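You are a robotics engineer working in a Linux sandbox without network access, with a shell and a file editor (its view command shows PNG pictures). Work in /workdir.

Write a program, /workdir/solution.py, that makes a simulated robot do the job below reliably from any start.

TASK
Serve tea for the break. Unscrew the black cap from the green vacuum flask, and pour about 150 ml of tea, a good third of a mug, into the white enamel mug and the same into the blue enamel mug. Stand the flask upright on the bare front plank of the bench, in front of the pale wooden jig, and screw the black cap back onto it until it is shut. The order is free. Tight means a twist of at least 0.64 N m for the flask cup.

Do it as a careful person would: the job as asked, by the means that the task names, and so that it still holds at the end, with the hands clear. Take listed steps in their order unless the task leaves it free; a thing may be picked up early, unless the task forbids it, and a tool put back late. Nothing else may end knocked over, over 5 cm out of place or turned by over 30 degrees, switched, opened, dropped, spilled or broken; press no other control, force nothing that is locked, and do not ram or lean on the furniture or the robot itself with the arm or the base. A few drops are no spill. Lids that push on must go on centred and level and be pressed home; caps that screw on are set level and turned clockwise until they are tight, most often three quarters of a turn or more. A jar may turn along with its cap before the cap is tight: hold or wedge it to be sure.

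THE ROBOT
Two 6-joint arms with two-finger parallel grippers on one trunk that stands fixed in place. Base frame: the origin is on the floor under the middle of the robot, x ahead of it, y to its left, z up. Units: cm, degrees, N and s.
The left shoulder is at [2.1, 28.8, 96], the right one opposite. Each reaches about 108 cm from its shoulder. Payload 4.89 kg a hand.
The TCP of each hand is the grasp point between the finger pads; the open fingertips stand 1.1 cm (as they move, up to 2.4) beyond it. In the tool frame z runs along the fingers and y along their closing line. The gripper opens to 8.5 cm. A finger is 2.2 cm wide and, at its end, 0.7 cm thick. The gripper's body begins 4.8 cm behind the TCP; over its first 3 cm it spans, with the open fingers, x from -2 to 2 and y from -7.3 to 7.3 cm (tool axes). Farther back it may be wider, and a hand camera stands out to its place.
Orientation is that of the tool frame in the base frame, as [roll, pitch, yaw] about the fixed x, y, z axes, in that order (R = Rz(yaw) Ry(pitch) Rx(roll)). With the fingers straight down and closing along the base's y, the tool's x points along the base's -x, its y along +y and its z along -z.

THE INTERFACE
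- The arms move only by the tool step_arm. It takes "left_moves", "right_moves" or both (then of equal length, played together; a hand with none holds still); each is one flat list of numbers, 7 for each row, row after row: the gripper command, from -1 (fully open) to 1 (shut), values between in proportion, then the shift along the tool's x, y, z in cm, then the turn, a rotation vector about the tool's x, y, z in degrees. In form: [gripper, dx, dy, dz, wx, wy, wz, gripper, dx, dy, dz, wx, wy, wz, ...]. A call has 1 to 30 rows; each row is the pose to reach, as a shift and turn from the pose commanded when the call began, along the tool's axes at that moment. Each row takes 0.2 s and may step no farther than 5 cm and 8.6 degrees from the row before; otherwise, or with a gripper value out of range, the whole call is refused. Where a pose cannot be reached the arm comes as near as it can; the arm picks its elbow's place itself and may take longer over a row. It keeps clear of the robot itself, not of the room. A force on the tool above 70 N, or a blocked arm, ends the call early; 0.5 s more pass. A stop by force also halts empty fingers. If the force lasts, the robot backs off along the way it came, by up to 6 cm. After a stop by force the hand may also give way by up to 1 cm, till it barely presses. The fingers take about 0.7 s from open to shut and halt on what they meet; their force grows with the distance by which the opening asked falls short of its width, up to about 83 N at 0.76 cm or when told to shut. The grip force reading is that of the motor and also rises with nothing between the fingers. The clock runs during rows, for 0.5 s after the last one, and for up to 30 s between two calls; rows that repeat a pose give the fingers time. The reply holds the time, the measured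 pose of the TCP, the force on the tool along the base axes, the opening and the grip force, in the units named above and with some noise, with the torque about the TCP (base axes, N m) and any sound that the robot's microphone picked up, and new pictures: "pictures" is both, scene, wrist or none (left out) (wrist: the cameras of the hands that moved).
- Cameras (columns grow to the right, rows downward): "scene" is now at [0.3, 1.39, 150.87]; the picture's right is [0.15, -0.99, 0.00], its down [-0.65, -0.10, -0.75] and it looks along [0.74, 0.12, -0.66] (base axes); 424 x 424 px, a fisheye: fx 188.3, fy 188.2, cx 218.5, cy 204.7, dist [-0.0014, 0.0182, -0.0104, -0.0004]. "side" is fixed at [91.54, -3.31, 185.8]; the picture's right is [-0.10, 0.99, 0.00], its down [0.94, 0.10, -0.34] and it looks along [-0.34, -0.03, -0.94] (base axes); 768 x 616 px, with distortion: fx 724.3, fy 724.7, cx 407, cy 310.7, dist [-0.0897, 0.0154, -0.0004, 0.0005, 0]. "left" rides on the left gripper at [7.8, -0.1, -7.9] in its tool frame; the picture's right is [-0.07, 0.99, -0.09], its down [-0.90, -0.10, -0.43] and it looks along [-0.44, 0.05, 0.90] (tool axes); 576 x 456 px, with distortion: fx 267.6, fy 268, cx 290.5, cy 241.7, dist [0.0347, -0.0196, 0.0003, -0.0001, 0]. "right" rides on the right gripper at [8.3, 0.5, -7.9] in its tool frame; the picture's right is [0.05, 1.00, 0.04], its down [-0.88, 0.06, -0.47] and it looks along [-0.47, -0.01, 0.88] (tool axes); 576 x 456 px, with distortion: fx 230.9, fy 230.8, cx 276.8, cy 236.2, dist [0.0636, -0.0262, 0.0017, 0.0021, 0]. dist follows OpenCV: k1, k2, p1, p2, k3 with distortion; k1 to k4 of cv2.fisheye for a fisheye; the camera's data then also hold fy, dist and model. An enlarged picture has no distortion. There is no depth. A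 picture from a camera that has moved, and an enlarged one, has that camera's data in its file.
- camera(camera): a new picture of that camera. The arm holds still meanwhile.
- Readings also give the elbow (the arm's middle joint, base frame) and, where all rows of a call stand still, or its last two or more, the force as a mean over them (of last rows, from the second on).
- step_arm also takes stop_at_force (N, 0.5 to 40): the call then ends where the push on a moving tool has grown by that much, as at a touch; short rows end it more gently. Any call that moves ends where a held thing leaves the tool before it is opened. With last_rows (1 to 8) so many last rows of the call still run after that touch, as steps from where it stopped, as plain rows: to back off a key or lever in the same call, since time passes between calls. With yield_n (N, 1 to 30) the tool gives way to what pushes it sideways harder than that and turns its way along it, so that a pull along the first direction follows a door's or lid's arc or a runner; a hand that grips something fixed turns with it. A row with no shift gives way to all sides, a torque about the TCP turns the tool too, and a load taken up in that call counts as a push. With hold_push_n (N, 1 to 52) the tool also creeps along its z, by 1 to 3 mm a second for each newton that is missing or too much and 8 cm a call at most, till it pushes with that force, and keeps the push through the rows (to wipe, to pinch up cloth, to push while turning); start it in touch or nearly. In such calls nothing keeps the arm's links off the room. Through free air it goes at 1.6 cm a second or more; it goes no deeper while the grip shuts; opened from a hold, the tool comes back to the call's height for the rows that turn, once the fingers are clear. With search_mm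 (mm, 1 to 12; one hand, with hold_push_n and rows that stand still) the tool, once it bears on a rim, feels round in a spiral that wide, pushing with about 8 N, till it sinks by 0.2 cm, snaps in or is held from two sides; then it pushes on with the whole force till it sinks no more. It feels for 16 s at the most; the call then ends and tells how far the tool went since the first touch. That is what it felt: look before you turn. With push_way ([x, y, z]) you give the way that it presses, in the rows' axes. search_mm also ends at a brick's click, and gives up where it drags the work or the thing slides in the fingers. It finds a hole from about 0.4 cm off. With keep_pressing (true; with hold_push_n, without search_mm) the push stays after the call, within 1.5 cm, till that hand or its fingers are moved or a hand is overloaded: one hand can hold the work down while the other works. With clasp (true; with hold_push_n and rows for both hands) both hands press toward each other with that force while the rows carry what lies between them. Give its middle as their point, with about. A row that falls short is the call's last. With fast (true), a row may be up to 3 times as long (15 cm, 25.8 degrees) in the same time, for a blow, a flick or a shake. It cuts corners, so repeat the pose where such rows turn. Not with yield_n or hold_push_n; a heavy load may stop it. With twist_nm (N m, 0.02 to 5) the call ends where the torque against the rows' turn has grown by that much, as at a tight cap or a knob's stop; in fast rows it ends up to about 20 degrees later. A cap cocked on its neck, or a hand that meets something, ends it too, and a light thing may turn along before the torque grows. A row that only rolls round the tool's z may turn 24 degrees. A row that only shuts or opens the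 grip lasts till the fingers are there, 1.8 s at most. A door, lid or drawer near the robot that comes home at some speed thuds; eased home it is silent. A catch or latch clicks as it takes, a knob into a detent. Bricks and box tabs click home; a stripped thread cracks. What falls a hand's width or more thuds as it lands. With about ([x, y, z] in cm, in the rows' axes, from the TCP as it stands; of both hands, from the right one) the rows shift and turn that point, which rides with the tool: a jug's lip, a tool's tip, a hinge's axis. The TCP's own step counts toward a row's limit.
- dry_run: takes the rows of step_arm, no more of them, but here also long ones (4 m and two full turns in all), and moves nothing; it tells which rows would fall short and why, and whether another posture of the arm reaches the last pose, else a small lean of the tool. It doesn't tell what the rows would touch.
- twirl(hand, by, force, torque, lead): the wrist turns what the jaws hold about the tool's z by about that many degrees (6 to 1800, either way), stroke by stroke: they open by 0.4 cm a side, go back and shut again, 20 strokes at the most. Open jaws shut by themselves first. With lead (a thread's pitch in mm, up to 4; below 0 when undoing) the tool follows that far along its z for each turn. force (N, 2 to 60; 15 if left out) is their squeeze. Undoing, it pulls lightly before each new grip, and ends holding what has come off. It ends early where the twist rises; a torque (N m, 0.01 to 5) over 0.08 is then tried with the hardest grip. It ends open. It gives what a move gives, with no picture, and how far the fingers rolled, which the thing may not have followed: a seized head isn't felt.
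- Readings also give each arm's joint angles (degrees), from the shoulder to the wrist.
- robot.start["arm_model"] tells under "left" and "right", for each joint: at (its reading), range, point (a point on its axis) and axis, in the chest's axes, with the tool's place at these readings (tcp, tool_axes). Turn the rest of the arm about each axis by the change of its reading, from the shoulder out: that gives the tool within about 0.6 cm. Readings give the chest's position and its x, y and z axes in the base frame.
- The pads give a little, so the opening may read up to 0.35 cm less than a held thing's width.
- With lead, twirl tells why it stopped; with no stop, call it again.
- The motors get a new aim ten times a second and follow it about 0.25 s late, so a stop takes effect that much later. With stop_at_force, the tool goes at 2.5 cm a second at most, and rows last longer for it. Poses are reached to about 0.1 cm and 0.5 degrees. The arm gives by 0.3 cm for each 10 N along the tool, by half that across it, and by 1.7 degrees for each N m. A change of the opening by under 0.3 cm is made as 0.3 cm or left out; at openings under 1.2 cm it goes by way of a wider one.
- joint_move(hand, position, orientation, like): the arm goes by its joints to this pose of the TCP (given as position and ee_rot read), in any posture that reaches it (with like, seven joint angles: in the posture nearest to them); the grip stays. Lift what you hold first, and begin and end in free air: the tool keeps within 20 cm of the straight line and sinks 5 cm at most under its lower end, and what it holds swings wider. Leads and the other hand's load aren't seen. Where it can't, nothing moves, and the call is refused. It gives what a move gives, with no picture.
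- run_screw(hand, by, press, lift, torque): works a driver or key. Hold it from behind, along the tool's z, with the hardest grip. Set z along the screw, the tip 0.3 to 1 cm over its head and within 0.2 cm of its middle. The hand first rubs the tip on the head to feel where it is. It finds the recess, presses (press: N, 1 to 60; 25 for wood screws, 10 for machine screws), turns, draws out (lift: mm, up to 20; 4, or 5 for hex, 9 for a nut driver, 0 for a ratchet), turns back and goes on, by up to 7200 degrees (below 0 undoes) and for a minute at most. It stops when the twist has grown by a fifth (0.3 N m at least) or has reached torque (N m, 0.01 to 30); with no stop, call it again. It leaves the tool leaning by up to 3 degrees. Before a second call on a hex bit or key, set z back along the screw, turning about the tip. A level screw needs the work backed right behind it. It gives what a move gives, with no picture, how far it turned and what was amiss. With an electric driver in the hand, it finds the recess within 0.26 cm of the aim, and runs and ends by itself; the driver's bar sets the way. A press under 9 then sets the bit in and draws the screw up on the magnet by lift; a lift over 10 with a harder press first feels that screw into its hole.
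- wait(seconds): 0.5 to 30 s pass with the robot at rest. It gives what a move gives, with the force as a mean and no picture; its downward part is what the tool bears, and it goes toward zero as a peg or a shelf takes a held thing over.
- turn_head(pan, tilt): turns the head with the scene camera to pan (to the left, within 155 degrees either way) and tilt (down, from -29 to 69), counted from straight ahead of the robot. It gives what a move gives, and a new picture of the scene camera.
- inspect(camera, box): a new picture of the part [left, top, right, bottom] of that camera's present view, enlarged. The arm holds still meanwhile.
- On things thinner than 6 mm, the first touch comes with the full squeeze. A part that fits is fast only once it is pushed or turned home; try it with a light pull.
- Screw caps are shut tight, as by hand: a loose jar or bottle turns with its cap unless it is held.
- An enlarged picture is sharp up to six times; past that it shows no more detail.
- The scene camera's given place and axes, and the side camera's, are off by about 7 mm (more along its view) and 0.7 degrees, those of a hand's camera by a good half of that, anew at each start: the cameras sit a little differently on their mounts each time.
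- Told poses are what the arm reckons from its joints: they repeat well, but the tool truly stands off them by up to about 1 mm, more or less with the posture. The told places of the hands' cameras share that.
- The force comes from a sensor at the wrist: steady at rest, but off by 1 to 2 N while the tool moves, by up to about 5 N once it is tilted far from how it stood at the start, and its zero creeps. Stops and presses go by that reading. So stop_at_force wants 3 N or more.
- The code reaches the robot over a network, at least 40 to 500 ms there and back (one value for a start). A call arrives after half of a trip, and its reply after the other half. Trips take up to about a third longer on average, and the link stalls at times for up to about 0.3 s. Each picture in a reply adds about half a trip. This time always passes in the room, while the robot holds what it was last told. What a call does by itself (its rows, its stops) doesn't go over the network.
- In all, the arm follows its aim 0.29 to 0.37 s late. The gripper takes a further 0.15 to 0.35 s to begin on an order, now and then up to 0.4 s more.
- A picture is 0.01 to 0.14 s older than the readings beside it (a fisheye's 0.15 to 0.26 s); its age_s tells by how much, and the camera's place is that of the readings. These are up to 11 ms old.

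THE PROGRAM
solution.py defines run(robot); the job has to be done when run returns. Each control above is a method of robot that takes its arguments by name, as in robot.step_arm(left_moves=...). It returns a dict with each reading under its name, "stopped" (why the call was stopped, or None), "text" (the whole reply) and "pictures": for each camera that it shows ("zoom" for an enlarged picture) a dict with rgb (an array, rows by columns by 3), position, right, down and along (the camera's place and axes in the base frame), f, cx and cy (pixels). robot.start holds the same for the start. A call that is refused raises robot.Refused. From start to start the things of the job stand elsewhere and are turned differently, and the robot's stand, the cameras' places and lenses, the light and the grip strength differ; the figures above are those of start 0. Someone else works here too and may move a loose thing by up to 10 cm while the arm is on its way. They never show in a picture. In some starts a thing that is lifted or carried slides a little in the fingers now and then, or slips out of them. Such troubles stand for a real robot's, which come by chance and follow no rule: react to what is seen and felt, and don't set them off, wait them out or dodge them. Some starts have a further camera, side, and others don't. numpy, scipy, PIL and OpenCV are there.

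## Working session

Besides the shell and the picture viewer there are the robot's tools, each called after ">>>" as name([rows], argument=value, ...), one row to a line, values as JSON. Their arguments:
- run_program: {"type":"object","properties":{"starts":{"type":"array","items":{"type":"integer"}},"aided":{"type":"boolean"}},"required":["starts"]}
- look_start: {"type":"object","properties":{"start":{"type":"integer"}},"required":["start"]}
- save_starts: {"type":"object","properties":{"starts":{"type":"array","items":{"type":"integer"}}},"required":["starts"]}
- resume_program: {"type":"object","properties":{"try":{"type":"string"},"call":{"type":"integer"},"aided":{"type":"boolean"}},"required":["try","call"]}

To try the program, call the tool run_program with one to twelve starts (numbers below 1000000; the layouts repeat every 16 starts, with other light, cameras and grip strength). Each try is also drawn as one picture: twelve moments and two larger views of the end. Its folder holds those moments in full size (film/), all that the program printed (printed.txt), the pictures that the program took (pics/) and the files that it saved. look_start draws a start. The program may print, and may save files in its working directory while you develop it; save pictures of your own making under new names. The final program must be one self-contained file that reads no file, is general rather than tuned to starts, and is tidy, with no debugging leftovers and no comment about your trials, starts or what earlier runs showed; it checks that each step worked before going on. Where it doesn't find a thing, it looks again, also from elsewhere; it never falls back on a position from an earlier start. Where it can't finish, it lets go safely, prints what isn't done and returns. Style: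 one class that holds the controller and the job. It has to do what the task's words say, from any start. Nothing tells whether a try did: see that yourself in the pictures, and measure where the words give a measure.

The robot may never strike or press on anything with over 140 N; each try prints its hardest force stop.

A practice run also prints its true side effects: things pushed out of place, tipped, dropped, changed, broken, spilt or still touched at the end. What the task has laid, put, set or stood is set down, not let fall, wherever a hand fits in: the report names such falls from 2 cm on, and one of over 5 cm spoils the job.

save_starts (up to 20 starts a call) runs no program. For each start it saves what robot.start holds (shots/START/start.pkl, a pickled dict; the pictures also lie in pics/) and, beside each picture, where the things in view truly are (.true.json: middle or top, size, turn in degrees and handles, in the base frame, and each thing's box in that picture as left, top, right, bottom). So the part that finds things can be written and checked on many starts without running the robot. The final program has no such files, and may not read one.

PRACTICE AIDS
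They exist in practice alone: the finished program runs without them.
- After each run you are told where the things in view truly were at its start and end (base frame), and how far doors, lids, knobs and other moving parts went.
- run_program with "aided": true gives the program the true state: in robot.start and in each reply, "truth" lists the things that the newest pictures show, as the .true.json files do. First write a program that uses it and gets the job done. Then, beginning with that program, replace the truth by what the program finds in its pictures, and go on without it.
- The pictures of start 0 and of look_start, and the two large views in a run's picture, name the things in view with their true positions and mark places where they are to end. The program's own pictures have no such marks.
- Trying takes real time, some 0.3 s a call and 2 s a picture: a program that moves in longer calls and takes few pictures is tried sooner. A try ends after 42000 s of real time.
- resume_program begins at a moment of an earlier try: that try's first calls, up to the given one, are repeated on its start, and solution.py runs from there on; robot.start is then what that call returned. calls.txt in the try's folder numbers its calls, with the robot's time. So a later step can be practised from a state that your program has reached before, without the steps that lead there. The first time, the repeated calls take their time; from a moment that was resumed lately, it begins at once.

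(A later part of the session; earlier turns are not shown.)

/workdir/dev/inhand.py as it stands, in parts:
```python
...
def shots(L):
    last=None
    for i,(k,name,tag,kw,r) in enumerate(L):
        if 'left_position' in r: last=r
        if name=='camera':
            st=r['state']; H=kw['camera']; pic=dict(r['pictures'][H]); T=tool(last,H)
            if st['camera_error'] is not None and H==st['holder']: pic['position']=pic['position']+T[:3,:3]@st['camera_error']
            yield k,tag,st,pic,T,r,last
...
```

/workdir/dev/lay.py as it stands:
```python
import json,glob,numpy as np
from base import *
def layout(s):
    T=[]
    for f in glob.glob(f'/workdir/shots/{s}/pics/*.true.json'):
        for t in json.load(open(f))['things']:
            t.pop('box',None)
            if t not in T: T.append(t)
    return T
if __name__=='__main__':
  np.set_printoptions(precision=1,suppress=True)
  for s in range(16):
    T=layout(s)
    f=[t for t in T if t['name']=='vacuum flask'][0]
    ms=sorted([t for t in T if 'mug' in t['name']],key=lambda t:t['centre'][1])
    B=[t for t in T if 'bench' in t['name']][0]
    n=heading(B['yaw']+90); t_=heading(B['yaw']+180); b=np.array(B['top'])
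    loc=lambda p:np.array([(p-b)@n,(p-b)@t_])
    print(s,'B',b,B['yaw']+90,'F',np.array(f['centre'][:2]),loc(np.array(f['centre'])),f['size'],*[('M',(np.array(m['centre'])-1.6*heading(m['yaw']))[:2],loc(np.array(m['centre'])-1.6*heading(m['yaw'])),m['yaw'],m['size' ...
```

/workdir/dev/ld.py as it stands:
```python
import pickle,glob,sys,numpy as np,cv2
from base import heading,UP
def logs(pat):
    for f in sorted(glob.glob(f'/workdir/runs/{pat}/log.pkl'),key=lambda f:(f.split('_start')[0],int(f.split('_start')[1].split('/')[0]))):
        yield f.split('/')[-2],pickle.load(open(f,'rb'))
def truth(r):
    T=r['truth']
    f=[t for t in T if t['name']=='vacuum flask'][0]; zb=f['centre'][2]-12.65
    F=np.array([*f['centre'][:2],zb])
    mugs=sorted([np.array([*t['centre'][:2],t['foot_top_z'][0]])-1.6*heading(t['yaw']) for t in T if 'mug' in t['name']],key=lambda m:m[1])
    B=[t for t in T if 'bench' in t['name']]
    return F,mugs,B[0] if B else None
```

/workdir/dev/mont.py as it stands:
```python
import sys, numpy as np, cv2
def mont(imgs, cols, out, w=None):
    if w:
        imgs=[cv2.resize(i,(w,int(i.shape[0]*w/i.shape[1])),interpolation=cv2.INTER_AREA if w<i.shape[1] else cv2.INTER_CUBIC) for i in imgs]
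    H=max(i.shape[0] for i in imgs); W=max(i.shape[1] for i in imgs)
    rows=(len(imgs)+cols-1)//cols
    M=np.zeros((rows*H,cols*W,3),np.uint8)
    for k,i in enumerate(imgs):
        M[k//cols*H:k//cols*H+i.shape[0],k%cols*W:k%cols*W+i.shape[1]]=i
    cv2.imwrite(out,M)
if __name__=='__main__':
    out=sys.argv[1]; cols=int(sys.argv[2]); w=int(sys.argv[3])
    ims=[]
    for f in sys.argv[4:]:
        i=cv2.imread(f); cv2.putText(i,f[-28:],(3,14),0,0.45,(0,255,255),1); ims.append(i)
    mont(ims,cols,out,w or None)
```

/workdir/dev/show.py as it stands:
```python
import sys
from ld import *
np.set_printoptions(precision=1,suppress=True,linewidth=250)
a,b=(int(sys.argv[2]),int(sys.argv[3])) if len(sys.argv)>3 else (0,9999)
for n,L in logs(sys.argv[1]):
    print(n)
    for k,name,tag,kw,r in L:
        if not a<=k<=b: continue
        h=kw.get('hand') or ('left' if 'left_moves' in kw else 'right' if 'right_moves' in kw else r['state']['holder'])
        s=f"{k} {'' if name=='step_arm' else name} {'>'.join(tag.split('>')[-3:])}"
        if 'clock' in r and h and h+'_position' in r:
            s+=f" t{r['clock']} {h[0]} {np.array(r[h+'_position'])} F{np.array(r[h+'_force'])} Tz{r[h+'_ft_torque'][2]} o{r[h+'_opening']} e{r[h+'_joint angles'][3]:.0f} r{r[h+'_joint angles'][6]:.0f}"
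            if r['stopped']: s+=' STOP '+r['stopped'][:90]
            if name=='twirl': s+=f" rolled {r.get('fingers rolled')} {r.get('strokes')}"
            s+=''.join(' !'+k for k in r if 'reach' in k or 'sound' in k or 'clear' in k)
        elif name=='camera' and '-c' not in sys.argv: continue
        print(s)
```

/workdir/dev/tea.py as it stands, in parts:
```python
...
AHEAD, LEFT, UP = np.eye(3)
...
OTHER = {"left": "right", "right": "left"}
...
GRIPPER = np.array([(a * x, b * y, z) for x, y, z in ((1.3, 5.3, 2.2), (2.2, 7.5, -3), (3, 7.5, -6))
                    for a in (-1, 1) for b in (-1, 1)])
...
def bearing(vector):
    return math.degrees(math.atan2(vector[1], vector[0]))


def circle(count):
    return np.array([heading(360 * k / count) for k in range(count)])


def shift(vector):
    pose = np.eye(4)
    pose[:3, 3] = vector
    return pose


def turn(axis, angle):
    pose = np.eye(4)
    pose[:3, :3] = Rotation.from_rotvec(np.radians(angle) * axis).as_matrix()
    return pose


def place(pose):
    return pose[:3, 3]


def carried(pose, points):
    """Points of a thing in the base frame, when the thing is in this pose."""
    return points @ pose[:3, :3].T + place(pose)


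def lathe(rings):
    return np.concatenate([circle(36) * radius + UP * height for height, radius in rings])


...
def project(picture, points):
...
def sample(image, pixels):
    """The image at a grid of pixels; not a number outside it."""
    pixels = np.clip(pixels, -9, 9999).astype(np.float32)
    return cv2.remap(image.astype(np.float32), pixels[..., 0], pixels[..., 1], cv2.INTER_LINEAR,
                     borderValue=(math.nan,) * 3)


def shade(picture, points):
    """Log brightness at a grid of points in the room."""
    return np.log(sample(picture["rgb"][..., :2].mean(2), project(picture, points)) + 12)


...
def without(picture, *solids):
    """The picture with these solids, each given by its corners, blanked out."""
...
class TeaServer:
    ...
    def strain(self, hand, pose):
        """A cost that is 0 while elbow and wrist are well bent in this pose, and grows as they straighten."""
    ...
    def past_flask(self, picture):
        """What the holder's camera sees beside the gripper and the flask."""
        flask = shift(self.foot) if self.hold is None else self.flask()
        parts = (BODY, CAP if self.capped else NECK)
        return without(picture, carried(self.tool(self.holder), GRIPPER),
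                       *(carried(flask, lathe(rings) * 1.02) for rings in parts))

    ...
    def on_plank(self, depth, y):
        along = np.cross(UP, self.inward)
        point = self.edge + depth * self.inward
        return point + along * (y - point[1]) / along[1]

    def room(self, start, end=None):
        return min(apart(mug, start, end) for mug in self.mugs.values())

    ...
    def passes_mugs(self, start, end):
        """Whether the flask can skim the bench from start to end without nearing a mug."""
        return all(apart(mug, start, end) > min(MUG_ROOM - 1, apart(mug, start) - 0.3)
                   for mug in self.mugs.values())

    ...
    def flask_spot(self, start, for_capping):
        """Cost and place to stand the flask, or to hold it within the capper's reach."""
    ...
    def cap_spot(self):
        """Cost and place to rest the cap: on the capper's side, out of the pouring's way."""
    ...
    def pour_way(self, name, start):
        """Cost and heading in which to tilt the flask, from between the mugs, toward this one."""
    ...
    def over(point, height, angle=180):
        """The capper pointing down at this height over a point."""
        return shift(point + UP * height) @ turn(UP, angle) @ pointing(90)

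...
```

```bash
cd /workdir/dev; python3 - <<'E'
from inhand import *
np.set_printoptions(precision=1,suppress=True,linewidth=250)
for run in ('010_start32','010_start34','016_start44','020_start60','021_start67','021_start74'):
  for n,L in logs(run):
    for i,(k,name,tag,kw,r) in enumerate(L):
        if 'left the tool' in str(r.get('stopped')):
            st=r['state']; C=st['capper']; prev=[x[4] for x in L[:i] if 'clock' in x[4]][-1]
            c=[t for t in r['truth'] if t['name']=='flask cup']
            print(n,k,r['stopped'][:18],len(kw[C+'_moves'])//7,'from',np.array(prev[C+'_position']),'at',np.array(r[C+'_position']),'cap',c and (c[0]['centre'],c[0]['tilt']),'mug',st['mugs'][C],'d%.0f'%((r[C+'_position']-st['edge'])@st['inward']),[ (a,r[a]) for a in r if 'sound' in a],r[C+'_opening'])
            break
E
python3 mont.py m1.png 2 760 ../runs/021_start67/film.png ../runs/021_start74/film.png; python3 -c "
import cv2; print(cv2.imread('/workdir/runs/021_start67/film.png').shape)"; ls ../runs/021_start74/film
```

```text
010_start32 42 stopped in row 7 ( 13 from [ 79.5 -58.  107.6] at [ 79.4 -58.   96.2] cap ([93.5, -21.8, 80.5], 87) mug [ 75.1 -34.7  76.7] d10 [] 1.56
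010_start34 41 stopped in row 19  19 from [ 78.9  -5.8 108.1] at [ 79.6 -42.  107.9] cap ([79.8, -42.2, 80.3], 0) mug [ 89.4 -17.4  77. ] d10 [] 5.53
016_start44 92 stopped in row 13  22 from [ 78.4 -40.   79.6] at [ 77.4 -20.9 101.3] cap ([76.9, -28.2, 79.9], 0) mug [ 76.8 -16.2  76.5] d9 [] 0.0
020_start60 54 stopped in row 20  22 from [ 76.2  -2.  103.8] at [ 80.1 -39.5  86.3] cap ([86.8, -51.4, 79.9], 179) mug [ 77.6 -16.7  76.5] d10 [] 2.64
021_start67 54 stopped in row 20  22 from [ 78.   -6.1 104.3] at [ 80.5 -43.3  87.6] cap ([68.4, -29.8, 80.5], 160) mug [ 84.5 -20.   77.1] d10 [] 3.6
021_start74 54 stopped in row 22  22 from [ 82.    9.8 103.3] at [82.3 46.  84.7] cap ([80.5, 52.3, 80.0], 90) mug [78.1 22.6 76.2] d10 [] 5.72
(1000, 1280, 3)
00_0s.png
01_12s.png
02_19s.png
03_30s.png
04_45s.png
05_56s.png
06_65s.png
07_81s.png
08_98s.png
09_110s.png
10_118s.png
11_129s.png
```

```bash
cd /workdir/dev; python3 show.py 021_start65 28 62 | cut -c1-170; python3 - <<'E'
from inhand import *
np.set_printoptions(precision=1,suppress=True,linewidth=250)
for n,L in logs('021_start65'):
    last=None
    for k,name,tag,kw,r in L:
        m=str(r['state']['mugs'])
        if m!=last: print(k,m,r['state']['foot'])
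        last=m
E
```

```text
021_start65
28  bring>carry>guide t39.7 l [75.3 17.3 99.8] F[ 2.9 -2.  -7.4] Tz0.17 o7.36 e102 r-1
30  bring>carry>guide t44.8 l [ 79.3 -18.   99.7] F[ 1.6 -2.7 -7.4] Tz0.25 o7.36 e56 r-0
32  set_down>lower>probe t50.2 l [ 79.3 -18.   89.3] F[ 1.9 -3.  -7. ] Tz0.26 o7.36 e60 r-0
33  set_down>lower>probe t52.3 l [ 79.3 -18.   88.8] F[ 2.6 -3.  -3.7] Tz0.27 o7.36 e60 r-0 STOP stopped in row 7 (left hand): the force on the tool changed by as much as
35  uncap>unscrew>move t57.4 r [ 79.4 -17.9 104.9] F[0.3 0.4 0.1] Tz0.0 o8.51 e51 r39
36  uncap>unscrew>probe t60.6 r [ 79.4 -18.   98.9] F[-0.3  0.8 -0.3] Tz0.0 o8.51 e58 r39
37  uncap>unscrew>set_grip t62.9 r [ 79.4 -18.   99. ] F[-1.2 -0.7  2.4] Tz-0.02 o7.36 e58 r39
38  attempt>uncap>unscrew t69.7 r [ 79.5 -18.   99.2] F[-1.1 -2.9  0.9] Tz-0.02 o7.36 e58 r-102
39  uncap>unscrew>probe t72.1 r [ 79.4 -18.   99.7] F[ 0.  -2.6 -1.4] Tz-0.01 o7.33 e57 r-102 STOP stopped in row 8 (right hand): the force on the tool changed by as much
40  uncap>unscrew>set_grip t73.6 r [ 79.5 -17.9  99.7] F[-0.3  0.8 -1.1] Tz-0.01 o8.51 e57 r-102
41  uncap>unscrew>move t80.4 r [ 79.4 -17.9  99.6] F[-0.3  0.5  0. ] Tz0.0 o8.51 e57 r53
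42  uncap>unscrew>move t82.1 r [ 79.4 -17.9  99.6] F[ 0.   0.1 -0.6] Tz-0.02 o8.51 e57 r58
43  uncap>unscrew>set_grip t84.3 r [ 79.4 -17.9  99.7] F[ 0.4 -0.2  1.7] Tz-0.02 o7.39 e57 r58
44  attempt>uncap>unscrew t91.2 r [ 79.4 -18.   99.8] F[-0.8 -4.1  0.5] Tz-0.02 o7.36 e57 r-96
45  attempt>uncap>unscrew t92.8 r [ 79.5 -18.   99.8] F[-2.2 -3.3  0.9] Tz0.01 o7.36 e57 r-102
46  uncap>unscrew>probe t95.2 r [ 79.5 -18.1 100.4] F[ 0.7 -2.1 -0.1] Tz-0.02 o7.36 e56 r-102 STOP stopped in row 8 (right hand): the force on the tool changed by as much
47  uncap>unscrew>set_grip t96.7 r [ 79.4 -17.9 100.4] F[-0.2  0.  -0.3] Tz-0.01 o8.51 e56 r-102
48  uncap>unscrew>move t103.5 r [ 79.5 -17.9 100.1] F[ 0.3  0.8 -0.4] Tz-0.02 o8.51 e57 r53
49  uncap>unscrew>move t105.2 r [ 79.5 -17.9 100.1] F[-0.8  0.7 -0.2] Tz-0.01 o8.51 e57 r58
50  uncap>unscrew>set_grip t107.4 r [ 79.4 -17.9 100.2] F[-0.9 -0.3  3.3] Tz0.01 o7.56 e57 r58
51  attempt>uncap>unscrew t114.3 r [ 79.4 -17.9 100.3] F[-0.2 -2.9  3.5] Tz-0.04 o7.52 e57 r-96
52  attempt>uncap>unscrew t115.9 r [ 79.4 -17.9 100.3] F[ 0.5 -2.6  3.9] Tz-0.03 o7.49 e57 r-102
53  uncap>unscrew>probe t119.8 r [ 79.5 -17.9 103. ] F[-0.1  0.7 -1.3] Tz-0.03 o7.49 e53 r-102
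54  uncap>rest_cap>move t123.7 r [ 79.8 -24.6  92.8] F[0.7 1.2 5. ] Tz-0.02 o7.42 e68 r-108 STOP stopped in row 16 (right hand): the force on the tool passed its limit at
55 wait attempt t124.9 l [ 79.6 -17.   88.9] F[ 0.6 -4.9 -1.1] Tz0.21 o7.33 e61 r-2
56  uncap>rest_cap>move t129.4 r [ 80.  -24.7  92.3] F[ 0.9 -5.5 -1.8] Tz-0.05 o7.23 e69 r-108 STOP stopped in row 19 (right hand): the force on the tool passed its limit
57 wait attempt t130.7 l [ 79.8 -16.6  89.2] F[-1.7  2.6  1.3] Tz0.24 o7.29 e61 r-1
58  uncap>rest_cap>move t135.4 r [ 80.  -24.7  91.7] F[-0.1 -4.4  0.8] Tz0.01 o7.23 e70 r-109 STOP stopped in row 20 (right hand): the force on the tool passed its limit 
59 wait attempt t136.6 l [ 79.8 -16.4  89.1] F[ 0.6  2.1 -0.3] Tz0.28 o7.29 e61 r-1
60  uncap>rest_cap>move t141.4 r [ 80.1 -24.9  90.9] F[ 0.  -1.5 -1.3] Tz-0.02 o7.23 e70 r-109 STOP stopped in row 21 (right hand): the force on the tool passed its limit
61 wait attempt t142.6 l [ 79.7 -16.3  89. ] F[ 0.4 -1.   2.8] Tz0.25 o7.29 e62 r-1
62  set_grip t144.1 r [ 80.  -25.1  91.1] F[-0.3  0.4 -0.7] Tz-0.01 o8.51 e70 r-109
1 {} None
10 {'right': array([77.4, -1.3, 75.6]), 'left': array([83. , 38.6, 75.6])} [77.2 18.5 75.6]
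25 {'right': array([75.7, -2. , 75.9]), 'left': array([81.3, 37.3, 75.9])} [75.4 17.3 75.9]
27 {'right': array([75.6, -2.1, 75.9]), 'left': array([81.2, 37.4, 75.9])} [75.3 17.3 75.9]
```

```bash
cd /workdir/dev; cat > st.py <<'E'
from inhand import *
def state(run,call):
    L=next(logs(run))[1]; S=TeaServer.__new__(TeaServer); vars(S).update(L[call-1][4]['state']); S.now=[x[4] for x in L[:call] if 'clock' in x[4]][-1]; return S,L
E
python3 - <<'E'
from st import *
np.set_printoptions(precision=0,suppress=True,linewidth=250)
S,L=state('021_start65',28); print(S.bases,S.edge,S.inward)
for d in range(-6,15,2):
    print(d,S.on_plank(d,12),np.array([S.strain('right',S.over(S.on_plank(d,y),32.5)) for y in range(4,18,2)]),np.array([S.room(S.on_plank(d,y)) for y in range(4,18,2)]),[int(S.passes_mugs(S.foot,S.on_plank(d,y))) for y in range(4,18,2)])
S.hold=None
for S.holder,S.capper in OTHER.items():
    c,sp=S.flask_spot(S.foot,True); print(S.holder,c,sp,S.cap_spot(),[S.pour_way(n,sp) for n in S.mugs])
E
python3 p1.py 2>&1 | grep -v "^  " | cut -c1-120
```

```text
{'left': array([ 6., 42., 96.]), 'right': array([  6., -42.,  96.])} [68. 18. 76.] [1. 0. 0.]
-6 [63. 12. 76.] [0. 0. 0. 0. 0. 0. 0.] [14. 15. 16. 18. 19. 21. 22.] [1, 1, 1, 1, 1, 1, 1]
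-4 [65. 12. 76.] [0. 0. 0. 0. 0. 0. 4.] [12. 14. 15. 16. 18. 20. 21.] [0, 1, 1, 1, 1, 1, 1]
-2 [67. 12. 76.] [ 0.  0.  0.  0.  0.  5. 28.] [11. 12. 13. 15. 17. 18. 20.] [0, 0, 1, 1, 1, 1, 1]
0 [69. 12. 76.] [ 0.  0.  0.  0.  7. inf inf] [ 9. 11. 12. 14. 16. 18. 19.] [0, 0, 0, 1, 1, 1, 1]
2 [71. 12. 76.] [ 0.  0.  0. 11. inf inf inf] [ 8.  9. 11. 13. 15. 17. 19.] [0, 0, 0, 1, 1, 1, 1]
4 [73. 12. 76.] [ 0.  3. 18. inf inf inf inf] [ 7.  9. 10. 12. 14. 16. 18.] [0, 0, 0, 0, 1, 1, 1]
6 [75. 12. 76.] [ 8. 29. inf inf inf inf inf] [ 6.  8. 10. 12. 14. 16. 18.] [0, 0, 0, 0, 1, 1, 1]
8 [77. 12. 76.] [inf inf inf inf inf inf inf] [ 6.  8. 10. 12. 14. 16. 18.] [0, 0, 0, 0, 1, 1, 1]
10 [79. 12. 76.] [inf inf inf inf inf inf inf] [ 7.  9. 11. 12. 14. 16. 18.] [0, 0, 0, 0, 1, 1, 1]
12 [81. 12. 76.] [inf inf inf inf inf inf inf] [ 8. 10. 11. 13. 15. 17. 19.] [0, 0, 0, 1, 1, 1, 1]
14 [83. 12. 76.] [inf inf inf inf inf inf inf] [ 9. 11. 12. 14. 16. 18. 19.] [0, 0, 0, 1, 1, 1, 1]
left 21.777997779152997 [ 79. -18.  76.] (np.float64(0.0073854993013373615), array([ 80., -26.,  76.])) [(20.040191228038868, np.int64(-87)), (20.16243243009103, np.int64(63))]
right 0.1597474368275071 [78. 18. 76.] (np.float64(0.06211335734382857), array([77., 62., 76.])) [(np.float64(5.5298275682229745), np.int64(-72)), (np.float64(inf), np.int64(30))]
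[[ 0.  0.  0.]
 [ 0.  0.  0.]
 [ 0.  0. -0.]] [180. -85.   0.]
0 left 0.9s work 0.3 [79.4 -8. ] d12 r19.0 cap 0.0 [ 78.3 -58. ]
1 left 1.0s work 15.5 [68.9 10. ] d2 r14.0 cap 0.0 [ 77.6 -26. ]
2 left 1.1s work 5.1 [78.9 -6. ] d6 r15.8 cap 0.0 [ 80.4 -42. ]
3 left 1.1s work 0.6 [77.5 -4. ] d9 r17.7 cap 0.0 [ 78.5 -44. ]
4 right 1.0s work 6.6 [79.2  8. ] d5 r16.4 cap 2.2 [86.2 46. ]
5 left 0.9s work 0.2 [ 81.1 -12. ] d12 r16.6 cap 0.0 [ 83.3 -52. ]
6 right 1.0s work 8.7 [79.  6.] d4 r16.2 cap 0.0 [85.6 44. ]
7 left 1.0s work 3.0 [ 80.4 -10. ] d8 r15.8 cap 0.1 [ 85.4 -44. ]
8 right 1.0s work 11.6 [81.3 12. ] d4 r13.1 cap 2.0 [86.7 40. ]
9 right 1.0s work 8.2 [75.1  0. ] d4 r16.0 cap 0.0 [85.4 40. ]
10 right 0.9s work 4.1 [81. 10.] d8 r13.3 cap 0.1 [81.1 46. ]
11 right 1.0s work 19.3 [75.1  0. ] d1 r14.1 cap 1.1 [86. 32.]
12 left 1.0s work 4.1 [75.5  0. ] d6 r16.3 cap 0.0 [ 78.8 -40. ]
13 left 1.0s work 4.2 [77.2 -4. ] d6 r16.9 cap 0.0 [ 86.2 -44. ]
14 right 1.1s work 0.7 [75.7  0. ] d9 r16.1 cap 0.1 [75.5 36. ]
15 left 1.0s work 0.5 [ 79.9 -10. ] d10 r16.2 cap 0.1 [ 78.6 -48. ]
```

```bash
cd /workdir/dev; cat > k0.py <<'E'
from inhand import *
import pickle
D=[]
for pat in sys.argv[1:]:
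  for n,L in logs(pat):
    for k,tag,st,pic,T,r,last in shots(L):
        if L[k-1][3]['camera']!=st['capper']: continue
        c=[t for t in r.get('truth',[]) if t['name']=='flask cup']
        D.append(dict(n=n,k=k,tag=tag,pic=pic,T=T,c=c[0] if c else None,st=st,now={a:b for a,b in last.items() if a not in('pictures','state','truth')}))
print(len(D)); pickle.dump(D,open('caps.pkl','wb'))
E
python3 k0.py '021_*'; cat > k1.py <<'E'
import pickle,sys,cv2
from mont import mont
D=pickle.load(open('caps.pkl','rb')); ims=[]
for i,d in enumerate(D):
    if eval(sys.argv[1]):
        im=d['pic']['rgb'][...,::-1].copy(); cv2.putText(im,f"{i} {d['n'][-2:]}:{d['k']} {d['c'] and d['c']['tilt']}",(5,22),0,0.8,(0,255,255),2); ims.append(im)
mont(ims,4,'m1.png',int(sys.argv[2]) if len(sys.argv)>2 else 400)
E
python3 k1.py "d['n'].endswith('71')"
```

```text
87
```

View /workdir/dev/m1.png

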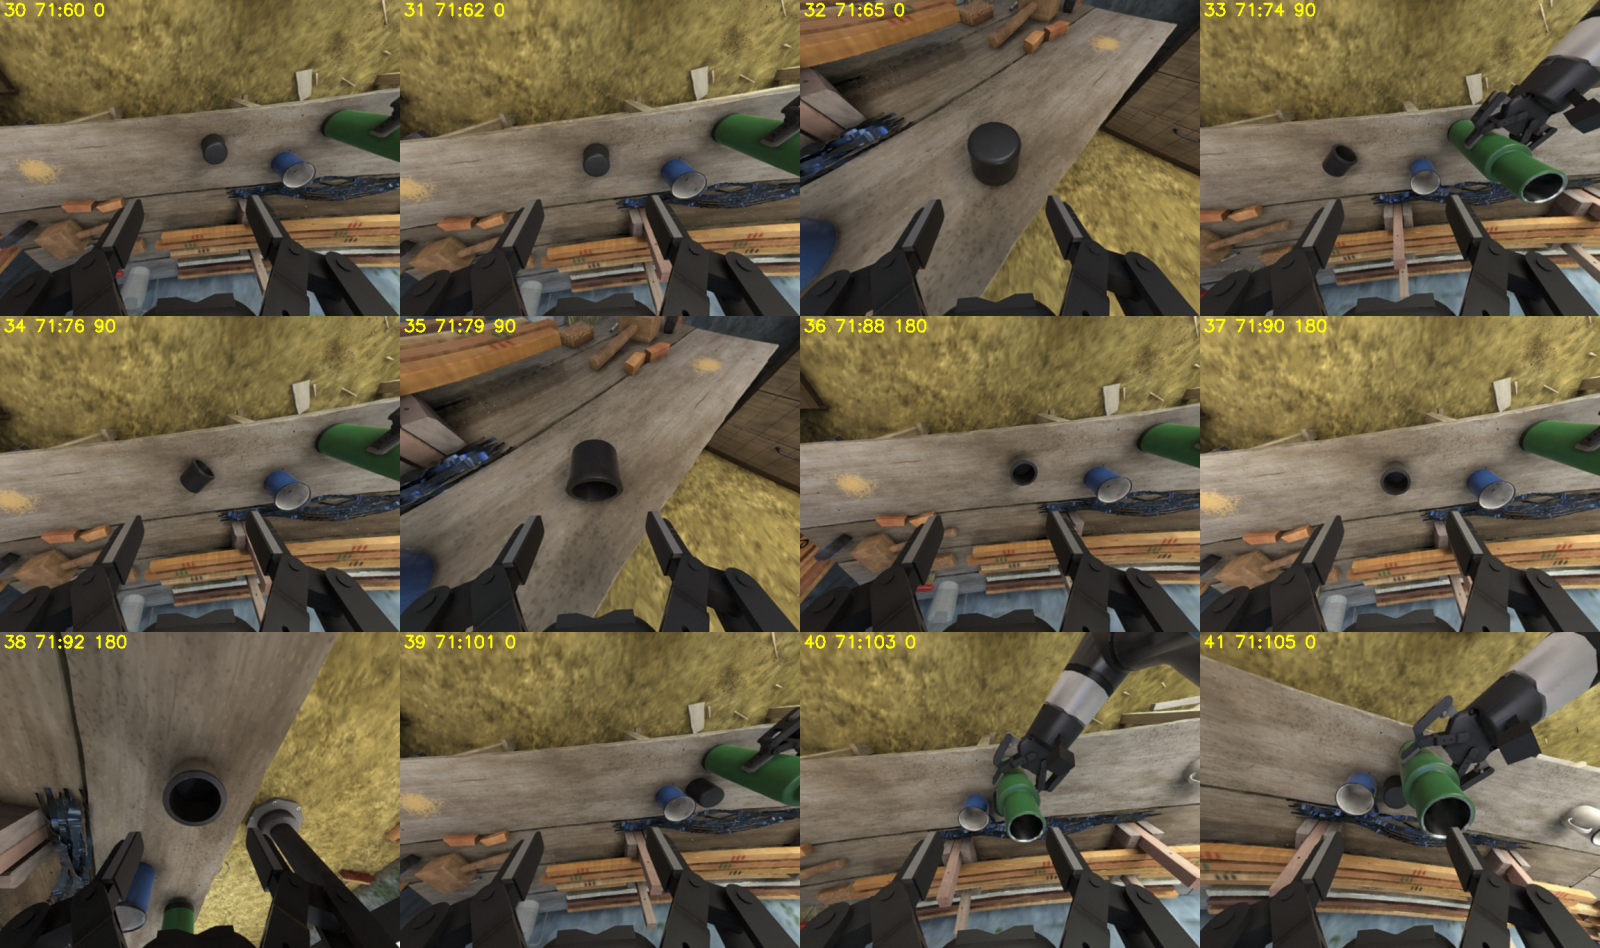

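```bash
cd /workdir/dev; cat > capv.py <<'E'
from tea import *
LOOSE_CAP = [(-3.3, 3.65), (-2.6, 3.65), (2.7, 3.3), (3.3, 2.7)]

def spokes(picture, points):
    """For each point, 40 ways out from it across the line of sight."""
    sights = points - picture["position"]
    across = np.cross(sights, picture["down"])
    axes = np.stack([across, np.cross(sights, across)], -2)
    return circle(40)[:, :2] @ (axes / norm(axes, axis=-1, keepdims=True))


def darker(picture, inner, outer, step):
    """For each row of points, the share of them that are darker than their partners by step."""
    return np.nan_to_num(np.clip((shade(picture, outer) - shade(picture, inner)) / step, -0.3, 1)).mean(1)


def fit_cap(picture, middle):
    """Score and pose of a loose cap that stands or lies near middle."""
    ways = spokes(picture, middle)
    grid = np.mgrid[-1.5:1.6:0.25, -1.5:1.6:0.25, 0:1].reshape(3, -1).T + middle
    fits = []
    for pose in (np.eye(4), *(shift(UP * 0.3) @ turn(UP, angle) @ turn(LEFT, 90) for angle in range(0, 360, 6))):
        sides = ConvexHull(carried(pose, lathe(LOOSE_CAP)) @ ways[[0, 10]].T).equations
        outline = ways / (circle(40)[:, :2] @ sides[:, :2].T / -sides[:, 2]).max(1)[:, None]
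        scores = darker(picture, grid[:, None] + 0.94 * outline, grid[:, None] + 1.06 * outline, 0.5)
        fits.append((scores.max(), shift(grid[scores.argmax()]) @ pose))
    score, pose = max(fits, key=lambda fit: fit[0])
    if pose[:3, 2] @ (picture["position"] - middle) < 0:
        pose = pose @ turn(AHEAD, 180)
    hollow, rim = (carried(pose, lathe([(3.3, radius)]))[None] for radius in (2, 3.2))
    d=darker(picture, hollow, rim, 0.5)
    return score, pose @ turn(AHEAD, 180 * (d > 0.4)), d, fits[0][0]


def find_cap(picture, spots):
    """Score and pose of the cap, which lies with its middle near one of the spots."""
    ways = spokes(picture, spots)
    scores = sum(darker(picture, spots[:, None] + radius * ways, spots[:, None] + 5.5 * ways, 0.8) for radius in (1, 2.8))
    fits = []
    for _ in range(3):
        middle = spots[scores.argmax()]
        fits.append((*fit_cap(picture, middle),scores.max()))
        scores[norm(spots - middle, axis=1) < 2] = 0
    return max(fits, key=lambda fit: fit[0])
E
cat > k2.py <<'E'
from capv import *
import pickle,time,sys
from multiprocessing import Pool
np.set_printoptions(precision=1,suppress=True,linewidth=200)
D=pickle.load(open('caps.pkl','rb'))
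def job(i):
    d=D[i]; S=TeaServer.__new__(TeaServer); vars(S).update(d['st']); S.now=d['now']; t=time.process_time()
    pic=without(S.past_flask(d['pic']),carried(d['T'],GRIPPER))
    spots=np.array([S.on_plank(dp,y)+UP*3.3 for dp in range(0,38) for y in np.arange(-45,46)+d['T'][1,3]])
    spots=np.array([s for s in spots if S.room(s)>6.5])
    sc,pose,dk,s0,s1=find_cap(pic,spots); t=time.process_time()-t
    c=d['c']; tilt=math.degrees(math.acos(np.clip(pose[2,2],-1,1)))
    sc2=find_cap(pic,spots[norm(spots-place(pose),axis=1)>7])[0]
    return f"{i} {d['n'][-2:]}:{d['k']} {d['tag'][:4]} sc {sc:.2f} end {s0:.2f} blob {s1:.2f} other {sc2:.2f} dk {dk:.2f} tilt {tilt:.0f}/{c and c['tilt']} az {bearing(pose[:3,2]):.0f} err {c and place(pose)-c['centre']} {t:.1f}s"
if __name__=='__main__':
    with Pool(2) as p: print('\n'.join(p.map(job,range(len(D)))))
E
python3 k2.py
```

```text
multiprocessing.pool.RemoteTraceback: 
"""
Traceback (most recent call last):
  File "/workdir/dev/k2.py", line 14, in job
    return f"{i} {d['n'][-2:]}:{d['k']} {d['tag'][:4]} sc {sc:.2f} end {s0:.2f} blob {s1:.2f} other {sc2:.2f} dk {dk:.2f} tilt {tilt:.0f}/{c and c['tilt']} az {bearing(pose[:3,2]):.0f} err {c and place(pose)-c['centre']} {t:.1f}s"
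                                                                                                                 ^^^^^^^^
TypeError: unsupported format string passed to numpy.ndarray.__format__
"""

The above exception was the direct cause of the following exception:

Traceback (most recent call last):
  File "/workdir/dev/k2.py", line 16, in <module>
    with Pool(2) as p: print('\n'.join(p.map(job,range(len(D)))))
                                       ~~~~~^^^^^^^^^^^^^^^^^^^
TypeError: unsupported format string passed to numpy.ndarray.__format__
```

```bash
cd /workdir/dev; sed -i 's/d=darker(picture, hollow, rim, 0.5)/d=darker(picture, hollow, rim, 0.5)[0]/' capv.py; sed -i 's/ sc {sc/ {sc/; s/ end {s0/ e{s0/; s/ blob {s1:.2f}/ b{s1:.1f}/; s/ other {/ o{/; s/ tilt {/ {/; s/ err {/ {/; s/ {t:.1f}s//' k2.py; time python3 k2.py
```

```text
0 65:65 stat 0.56 e0.49 b1.4 o0.48 dk 0.71 90/180 az 0 [ 3.  -2.1  0.2]
1 65:67 clos 0.50 e0.38 b1.3 o0.50 dk 0.51 90/180 az 6 [ 3.2 -0.4  0.2]
2 66:53 stat 0.93 e0.93 b1.3 o0.30 dk 0.52 180/0 az -90 [-0.2 -0.1  0. ]
3 66:55 clos 0.87 e0.86 b1.6 o0.28 dk 0.70 90/0 az 6 [-0.9 -0.3  0.3]
4 66:58 shot 0.60 e0.46 b0.9 o0.46 dk 0.37 90/0 az 138 [-0.3  0.2  0.3]
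5 66:67 stat 0.89 e0.59 b1.9 o0.31 dk 0.10 90/90 az 138 [-0.3 -0.2  0. ]
6 66:69 clos 0.95 e0.57 b2.0 o0.37 dk 0.42 90/90 az -42 [-0.2 -0.4  0. ]
7 66:72 shot 0.48 e0.47 b0.8 o0.45 dk 0.41 90/90 az -36 [ 0.2 -0.3  0. ]
8 66:81 stat 0.70 e0.58 b1.9 o0.33 dk -0.12 90/180 az 120 [ 0.1 -0.4  0.3]
9 66:83 clos 0.68 e0.56 b1.7 o0.29 dk 0.33 90/180 az 168 [-0.4 -0.1  0.3]
10 66:85 shot 0.54 e0.47 b1.2 o0.45 dk 0.52 90/180 az 108 [-0.3  0.8  0.3]
11 68:60 stat 0.84 e0.84 b1.9 o0.56 dk 0.54 180/0 az -90 [ 0.6 -0.3  0.1]
12 68:62 clos 0.70 e0.61 b1.3 o0.46 dk 0.67 90/0 az 0 [-0.4 -0.5  0.4]
13 68:65 shot 0.64 e0.54 b1.5 o0.25 dk 0.19 90/0 az -132 [-1.  -0.5  0.4]
14 68:74 stat 0.81 e0.57 b1.7 o0.35 dk -0.07 90/90 az -138 [ 0.3 -0.7 -0. ]
15 68:76 clos 0.73 e0.44 b1.5 o0.44 dk 0.57 90/90 az 42 [ 0.6 -0.5 -0. ]
16 68:79 shot 0.59 e0.58 b1.4 o0.29 dk 0.43 90/90 az 42 [-0.2  0.5 -0. ]
17 68:88 stat 0.60 e0.56 b2.0 o0.31 dk -0.06 90/180 az 120 [ 1.  -1.   0.4]
18 68:90 clos 0.53 e0.47 b1.2 o0.45 dk 0.64 90/180 az 6 [ 3.5 -0.3  0.4]
19 68:92 shot 0.56 e0.43 b1.3 o0.28 dk 0.62 90/180 az 102 [-0.1  1.5  0.4]
20 69:60 stat 0.82 e0.75 b1.4 o0.31 dk 0.60 90/None az -48 None
21 70:53 stat 0.78 e0.78 b1.2 o0.38 dk 0.56 180/0 az -90 [ 0.2 -0.1  0. ]
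22 70:55 clos 0.68 e0.60 b1.0 o0.40 dk 0.65 90/0 az 6 [-0.5  0.2  0.3]
23 70:58 shot 0.63 e0.47 b1.4 o0.28 dk 0.25 90/0 az -144 [-0.5 -0.4  0.3]
24 70:67 stat 0.85 e0.66 b1.9 o0.26 dk 0.65 90/90 az 42 [ 0.4  0.6 -0.1]
25 70:69 clos 0.76 e0.41 b1.1 o0.37 dk 0.36 90/90 az -138 [ 0.4  0.2 -0.1]
26 70:72 shot 0.61 e0.57 b1.3 o0.29 dk 0.31 90/90 az -138 [ 0.9  0.5 -0.1]
27 70:81 stat 0.68 e0.57 b1.8 o0.25 dk 0.57 90/180 az 42 [0.2 0.1 0.3]
28 70:83 clos 0.52 e0.46 b1.2 o0.40 dk 0.65 90/180 az -24 [2.2 0.5 0.3]
29 70:85 shot 0.55 e0.43 b1.3 o0.36 dk 0.60 90/180 az 96 [-0.6  0.7  0.3]
30 71:60 stat 0.85 e0.85 b1.5 o0.47 dk 0.53 180/0 az -90 [ 0.9 -0.2  0.1]
31 71:62 clos 0.83 e0.55 b1.3 o0.43 dk 0.63 90/0 az -6 [-0.1 -0.3  0.4]
32 71:65 shot 0.49 e0.32 b1.1 o0.37 dk 0.31 90/0 az 90 [25.   8.   0.4]
33 71:74 stat 0.88 e0.85 b1.9 o0.30 dk 0.87 90/90 az -42 [ 0.5 -0.4  0. ]
34 71:76 clos 0.89 e0.56 b1.8 o0.43 dk 0.78 90/90 az -42 [ 0.7 -0.5  0. ]
35 71:79 shot 0.50 e0.39 b0.9 o0.35 dk 0.11 90/90 az 96 [24.2  8.9  0. ]
36 71:88 stat 0.59 e0.55 b1.7 o0.41 dk 0.12 90/180 az -156 [ 1.2 -0.6  0.4]
37 71:90 clos 0.52 e0.42 b1.3 o0.43 dk 0.55 90/180 az -12 [ 3.9 -0.8  0.4]
38 71:92 shot 0.51 e0.47 b1.1 o0.41 dk -0.00 90/180 az -72 [-0.4  2.5  0.4]
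39 71:101 stat 0.94 e0.45 b1.7 o0.43 dk 0.60 90/0 az 60 [ 0.2 -1.2  0.4]
40 71:103 stat 0.33 e0.20 b1.0 o0.37 dk 0.39 90/0 az -90 [ 8.7 39.1  0.4]
41 71:105 clos 0.48 e0.30 b1.0 o0.35 dk 0.07 90/0 az -126 [-19.7  20.9   0.4]
42 72:60 stat 0.88 e0.88 b1.8 o0.30 dk 0.64 180/0 az -90 [ 0.1 -0.2 -0.1]
43 72:62 clos 0.72 e0.72 b1.4 o0.21 dk 0.43 180/0 az -90 [ 0.1 -0.3 -0.1]
44 72:65 shot 0.00 e0.00 b0.0 o0.00 dk 0.00 0/0 az 0 [-13.1 -52.2  -0.1]
45 72:74 stat 0.83 e0.59 b1.8 o0.33 dk 0.26 90/90 az -138 [-0.1  0.  -0.2]
46 72:76 clos 0.76 e0.57 b1.2 o0.27 dk 0.82 90/90 az 36 [-0.  -0.1 -0.2]
47 72:79 shot 0.00 e0.00 b0.0 o0.00 dk 0.00 0/90 az 0 [-13.2 -52.1  -0.5]
48 72:88 stat 0.73 e0.72 b1.8 o0.31 dk 0.11 90/180 az -132 [ 0.6 -0.4  0.2]
49 72:90 clos 0.49 e0.49 b1.3 o0.30 dk 0.53 180/180 az -90 [ 0.4 -0.6 -0.1]
50 72:92 shot 0.58 e0.49 b1.2 o0.26 dk 0.52 90/180 az 150 [0.2 1.5 0.2]
51 73:68 stat 0.91 e0.91 b1.9 o0.44 dk 0.60 180/0 az -90 [-0.  -0.2  0. ]
52 73:70 clos 0.73 e0.71 b1.5 o0.35 dk 0.66 90/0 az -6 [-0.8 -0.   0.3]
53 73:73 shot 0.71 e0.55 b1.5 o0.29 dk 0.32 90/0 az -138 [-0.5 -0.4  0.3]
54 73:82 stat 0.85 e0.56 b1.7 o0.31 dk 0.48 90/90 az -138 [-0.2 -0.3 -0.1]
55 73:84 clos 0.79 e0.52 b1.6 o0.33 dk 0.41 90/90 az 42 [ 0.   0.  -0.1]
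56 73:87 shot 0.65 e0.62 b1.4 o0.29 dk 0.50 90/90 az 42 [ 0.5  0.4 -0.1]
57 73:96 stat 0.71 e0.64 b1.5 o0.40 dk -0.03 90/180 az -180 [0.3 0.1 0.3]
58 73:98 clos 0.55 e0.53 b1.2 o0.33 dk 0.46 90/180 az -78 [ 2.2 -0.5  0.3]
59 73:100 shot 0.59 e0.47 b1.4 o0.33 dk 0.68 90/180 az 90 [-0.6  0.8  0.3]
60 73:109 stat 0.66 e0.55 b1.9 o0.31 dk 0.50 90/180 az -90 [ 1.2 -0.8  0.3]
61 73:111 stat 0.76 e0.72 b1.8 o0.32 dk 0.18 90/180 az -126 [0.5 0.2 0.3]
62 73:113 clos 0.53 e0.40 b1.3 o0.36 dk 0.54 90/180 az 48 [ 1.6 -0.6  0.3]
63 75:61 stat 0.93 e0.93 b1.9 o0.62 dk 0.62 180/0 az -90 [ 0.7 -0.6 -0.1]
64 75:63 clos 0.85 e0.85 b1.7 o0.29 dk 0.57 180/0 az -90 [ 0.2 -0.7 -0.1]
65 75:66 shot 0.61 e0.61 b1.5 o0.30 dk 0.52 90/0 az 42 [-0.1 -0.   0.2]
66 75:76 stat 0.95 e0.75 b1.7 o0.48 dk 0.75 90/90 az 36 [ 0.3 -0.9 -0.2]
67 75:78 clos 0.81 e0.61 b1.7 o0.26 dk 0.59 90/90 az 36 [ 0.4 -0.7 -0.2]
68 75:81 shot 0.69 e0.69 b1.3 o0.40 dk 0.75 180/90 az -90 [ 0.4  0.6 -0.5]
69 75:91 stat 0.71 e0.68 b2.0 o0.49 dk 0.10 90/180 az 156 [ 0.7 -0.5  0.2]
70 75:93 clos 0.54 e0.51 b1.4 o0.29 dk 0.36 90/180 az 108 [ 2.5 -0.5  0.2]
71 75:95 shot 0.55 e0.48 b1.1 o0.33 dk 0.65 90/180 az 102 [-0.5  2.7  0.2]
72 75:104 stat 0.72 e0.72 b1.5 o0.46 dk 0.66 180/180 az -90 [ 0.9 -0.7 -0.1]
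73 75:106 stat 0.56 e0.56 b1.4 o0.46 dk 0.67 180/180 az -90 [ 0.8  0.1 -0.1]
74 75:108 clos 0.58 e0.52 b1.2 o0.43 dk 0.08 90/180 az 150 [ 0.1 -1.   0.2]
75 78:60 stat 0.94 e0.94 b1.8 o0.56 dk 0.60 180/0 az -90 [ 0.3  0.4 -0. ]
76 78:62 clos 0.92 e0.92 b1.2 o0.19 dk 0.64 180/0 az -90 [ 0.2  0.1 -0. ]
77 78:65 shot 0.60 e0.58 b1.2 o0.34 dk 0.32 90/0 az -150 [-0.5 -0.6  0.3]
78 78:75 stat 0.88 e0.60 b1.9 o0.33 dk 0.56 90/90 az 36 [ 0.2  0.2 -0. ]
79 78:77 clos 0.90 e0.59 b1.4 o0.18 dk 0.36 90/90 az -144 [ 0.4  0.3 -0. ]
80 78:80 shot 0.67 e0.67 b1.1 o0.47 dk 0.70 180/90 az -90 [ 0.6  0.1 -0.3]
81 78:90 stat 0.67 e0.63 b1.8 o0.30 dk 0.05 90/180 az -144 [ 0.8 -0.   0.3]
82 78:92 clos 0.66 e0.55 b1.5 o0.18 dk -0.08 90/180 az 156 [0.6 0.2 0.3]
83 78:94 shot 0.55 e0.51 b1.2 o0.37 dk 0.63 90/180 az 114 [-1.5  2.3  0.3]
84 78:103 stat 0.27 e0.18 b0.8 o0.33 dk 0.34 90/90 az 120 [-1.1  0.8 -0. ]
85 78:105 stat 0.90 e0.88 b1.4 o0.47 dk 0.17 90/90 az -126 [ 0.6  0.8 -0. ]
86 78:107 clos 0.72 e0.45 b1.1 o0.41 dk 0.13 90/90 az -126 [ 0.2  0.6 -0. ]
real	2m32.378s
user	4m56.084s
sys	0m2.837s
```

```bash
cd /workdir/dev; cat > k3.py <<'E'
from capv import *
import pickle,sys
from mont import mont
D=pickle.load(open('caps.pkl','rb')); ims=[]
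for i in map(int,sys.argv[1].split(',')):
    d=D[i]; c=d['c']; p=d['pic']; m=np.array(c['centre']); w=spokes(p,m)
    g=np.mgrid[-6.5:6.5:0.05,-6.5:6.5:0.05]
    im=sample(p['rgb'],project(p,m+g[1][...,None]*w[0]+g[0][...,None]*w[10]))
    im=np.uint8(np.clip(np.nan_to_num(im)[...,::-1]*1.7,0,255)).copy()
    if c['tilt'] in(0,180):
        P=carried(shift(m)@turn(LEFT,c['tilt']),lathe(LOOSE_CAP))-p['position']; s=m-p['position']
        P=P*((s@s)/(P@s))[:,None]-s
        for q in (P@w[[0,10]].T+6.5)/0.05: cv2.circle(im,(int(q[0]),int(q[1])),0,(0,0,255),-1)
    cv2.putText(im,f"{i} {c['tilt']}",(3,14),0,0.5,(0,255,255),1); ims.append(im)
mont(ims,6,'m1.png')
E
python3 k3.py 2,3,4,6,7,9,10,12,13,15,16,18,19,23,26,29,39,53,56,58,65,68,71,86
```

```text
(no output)
```

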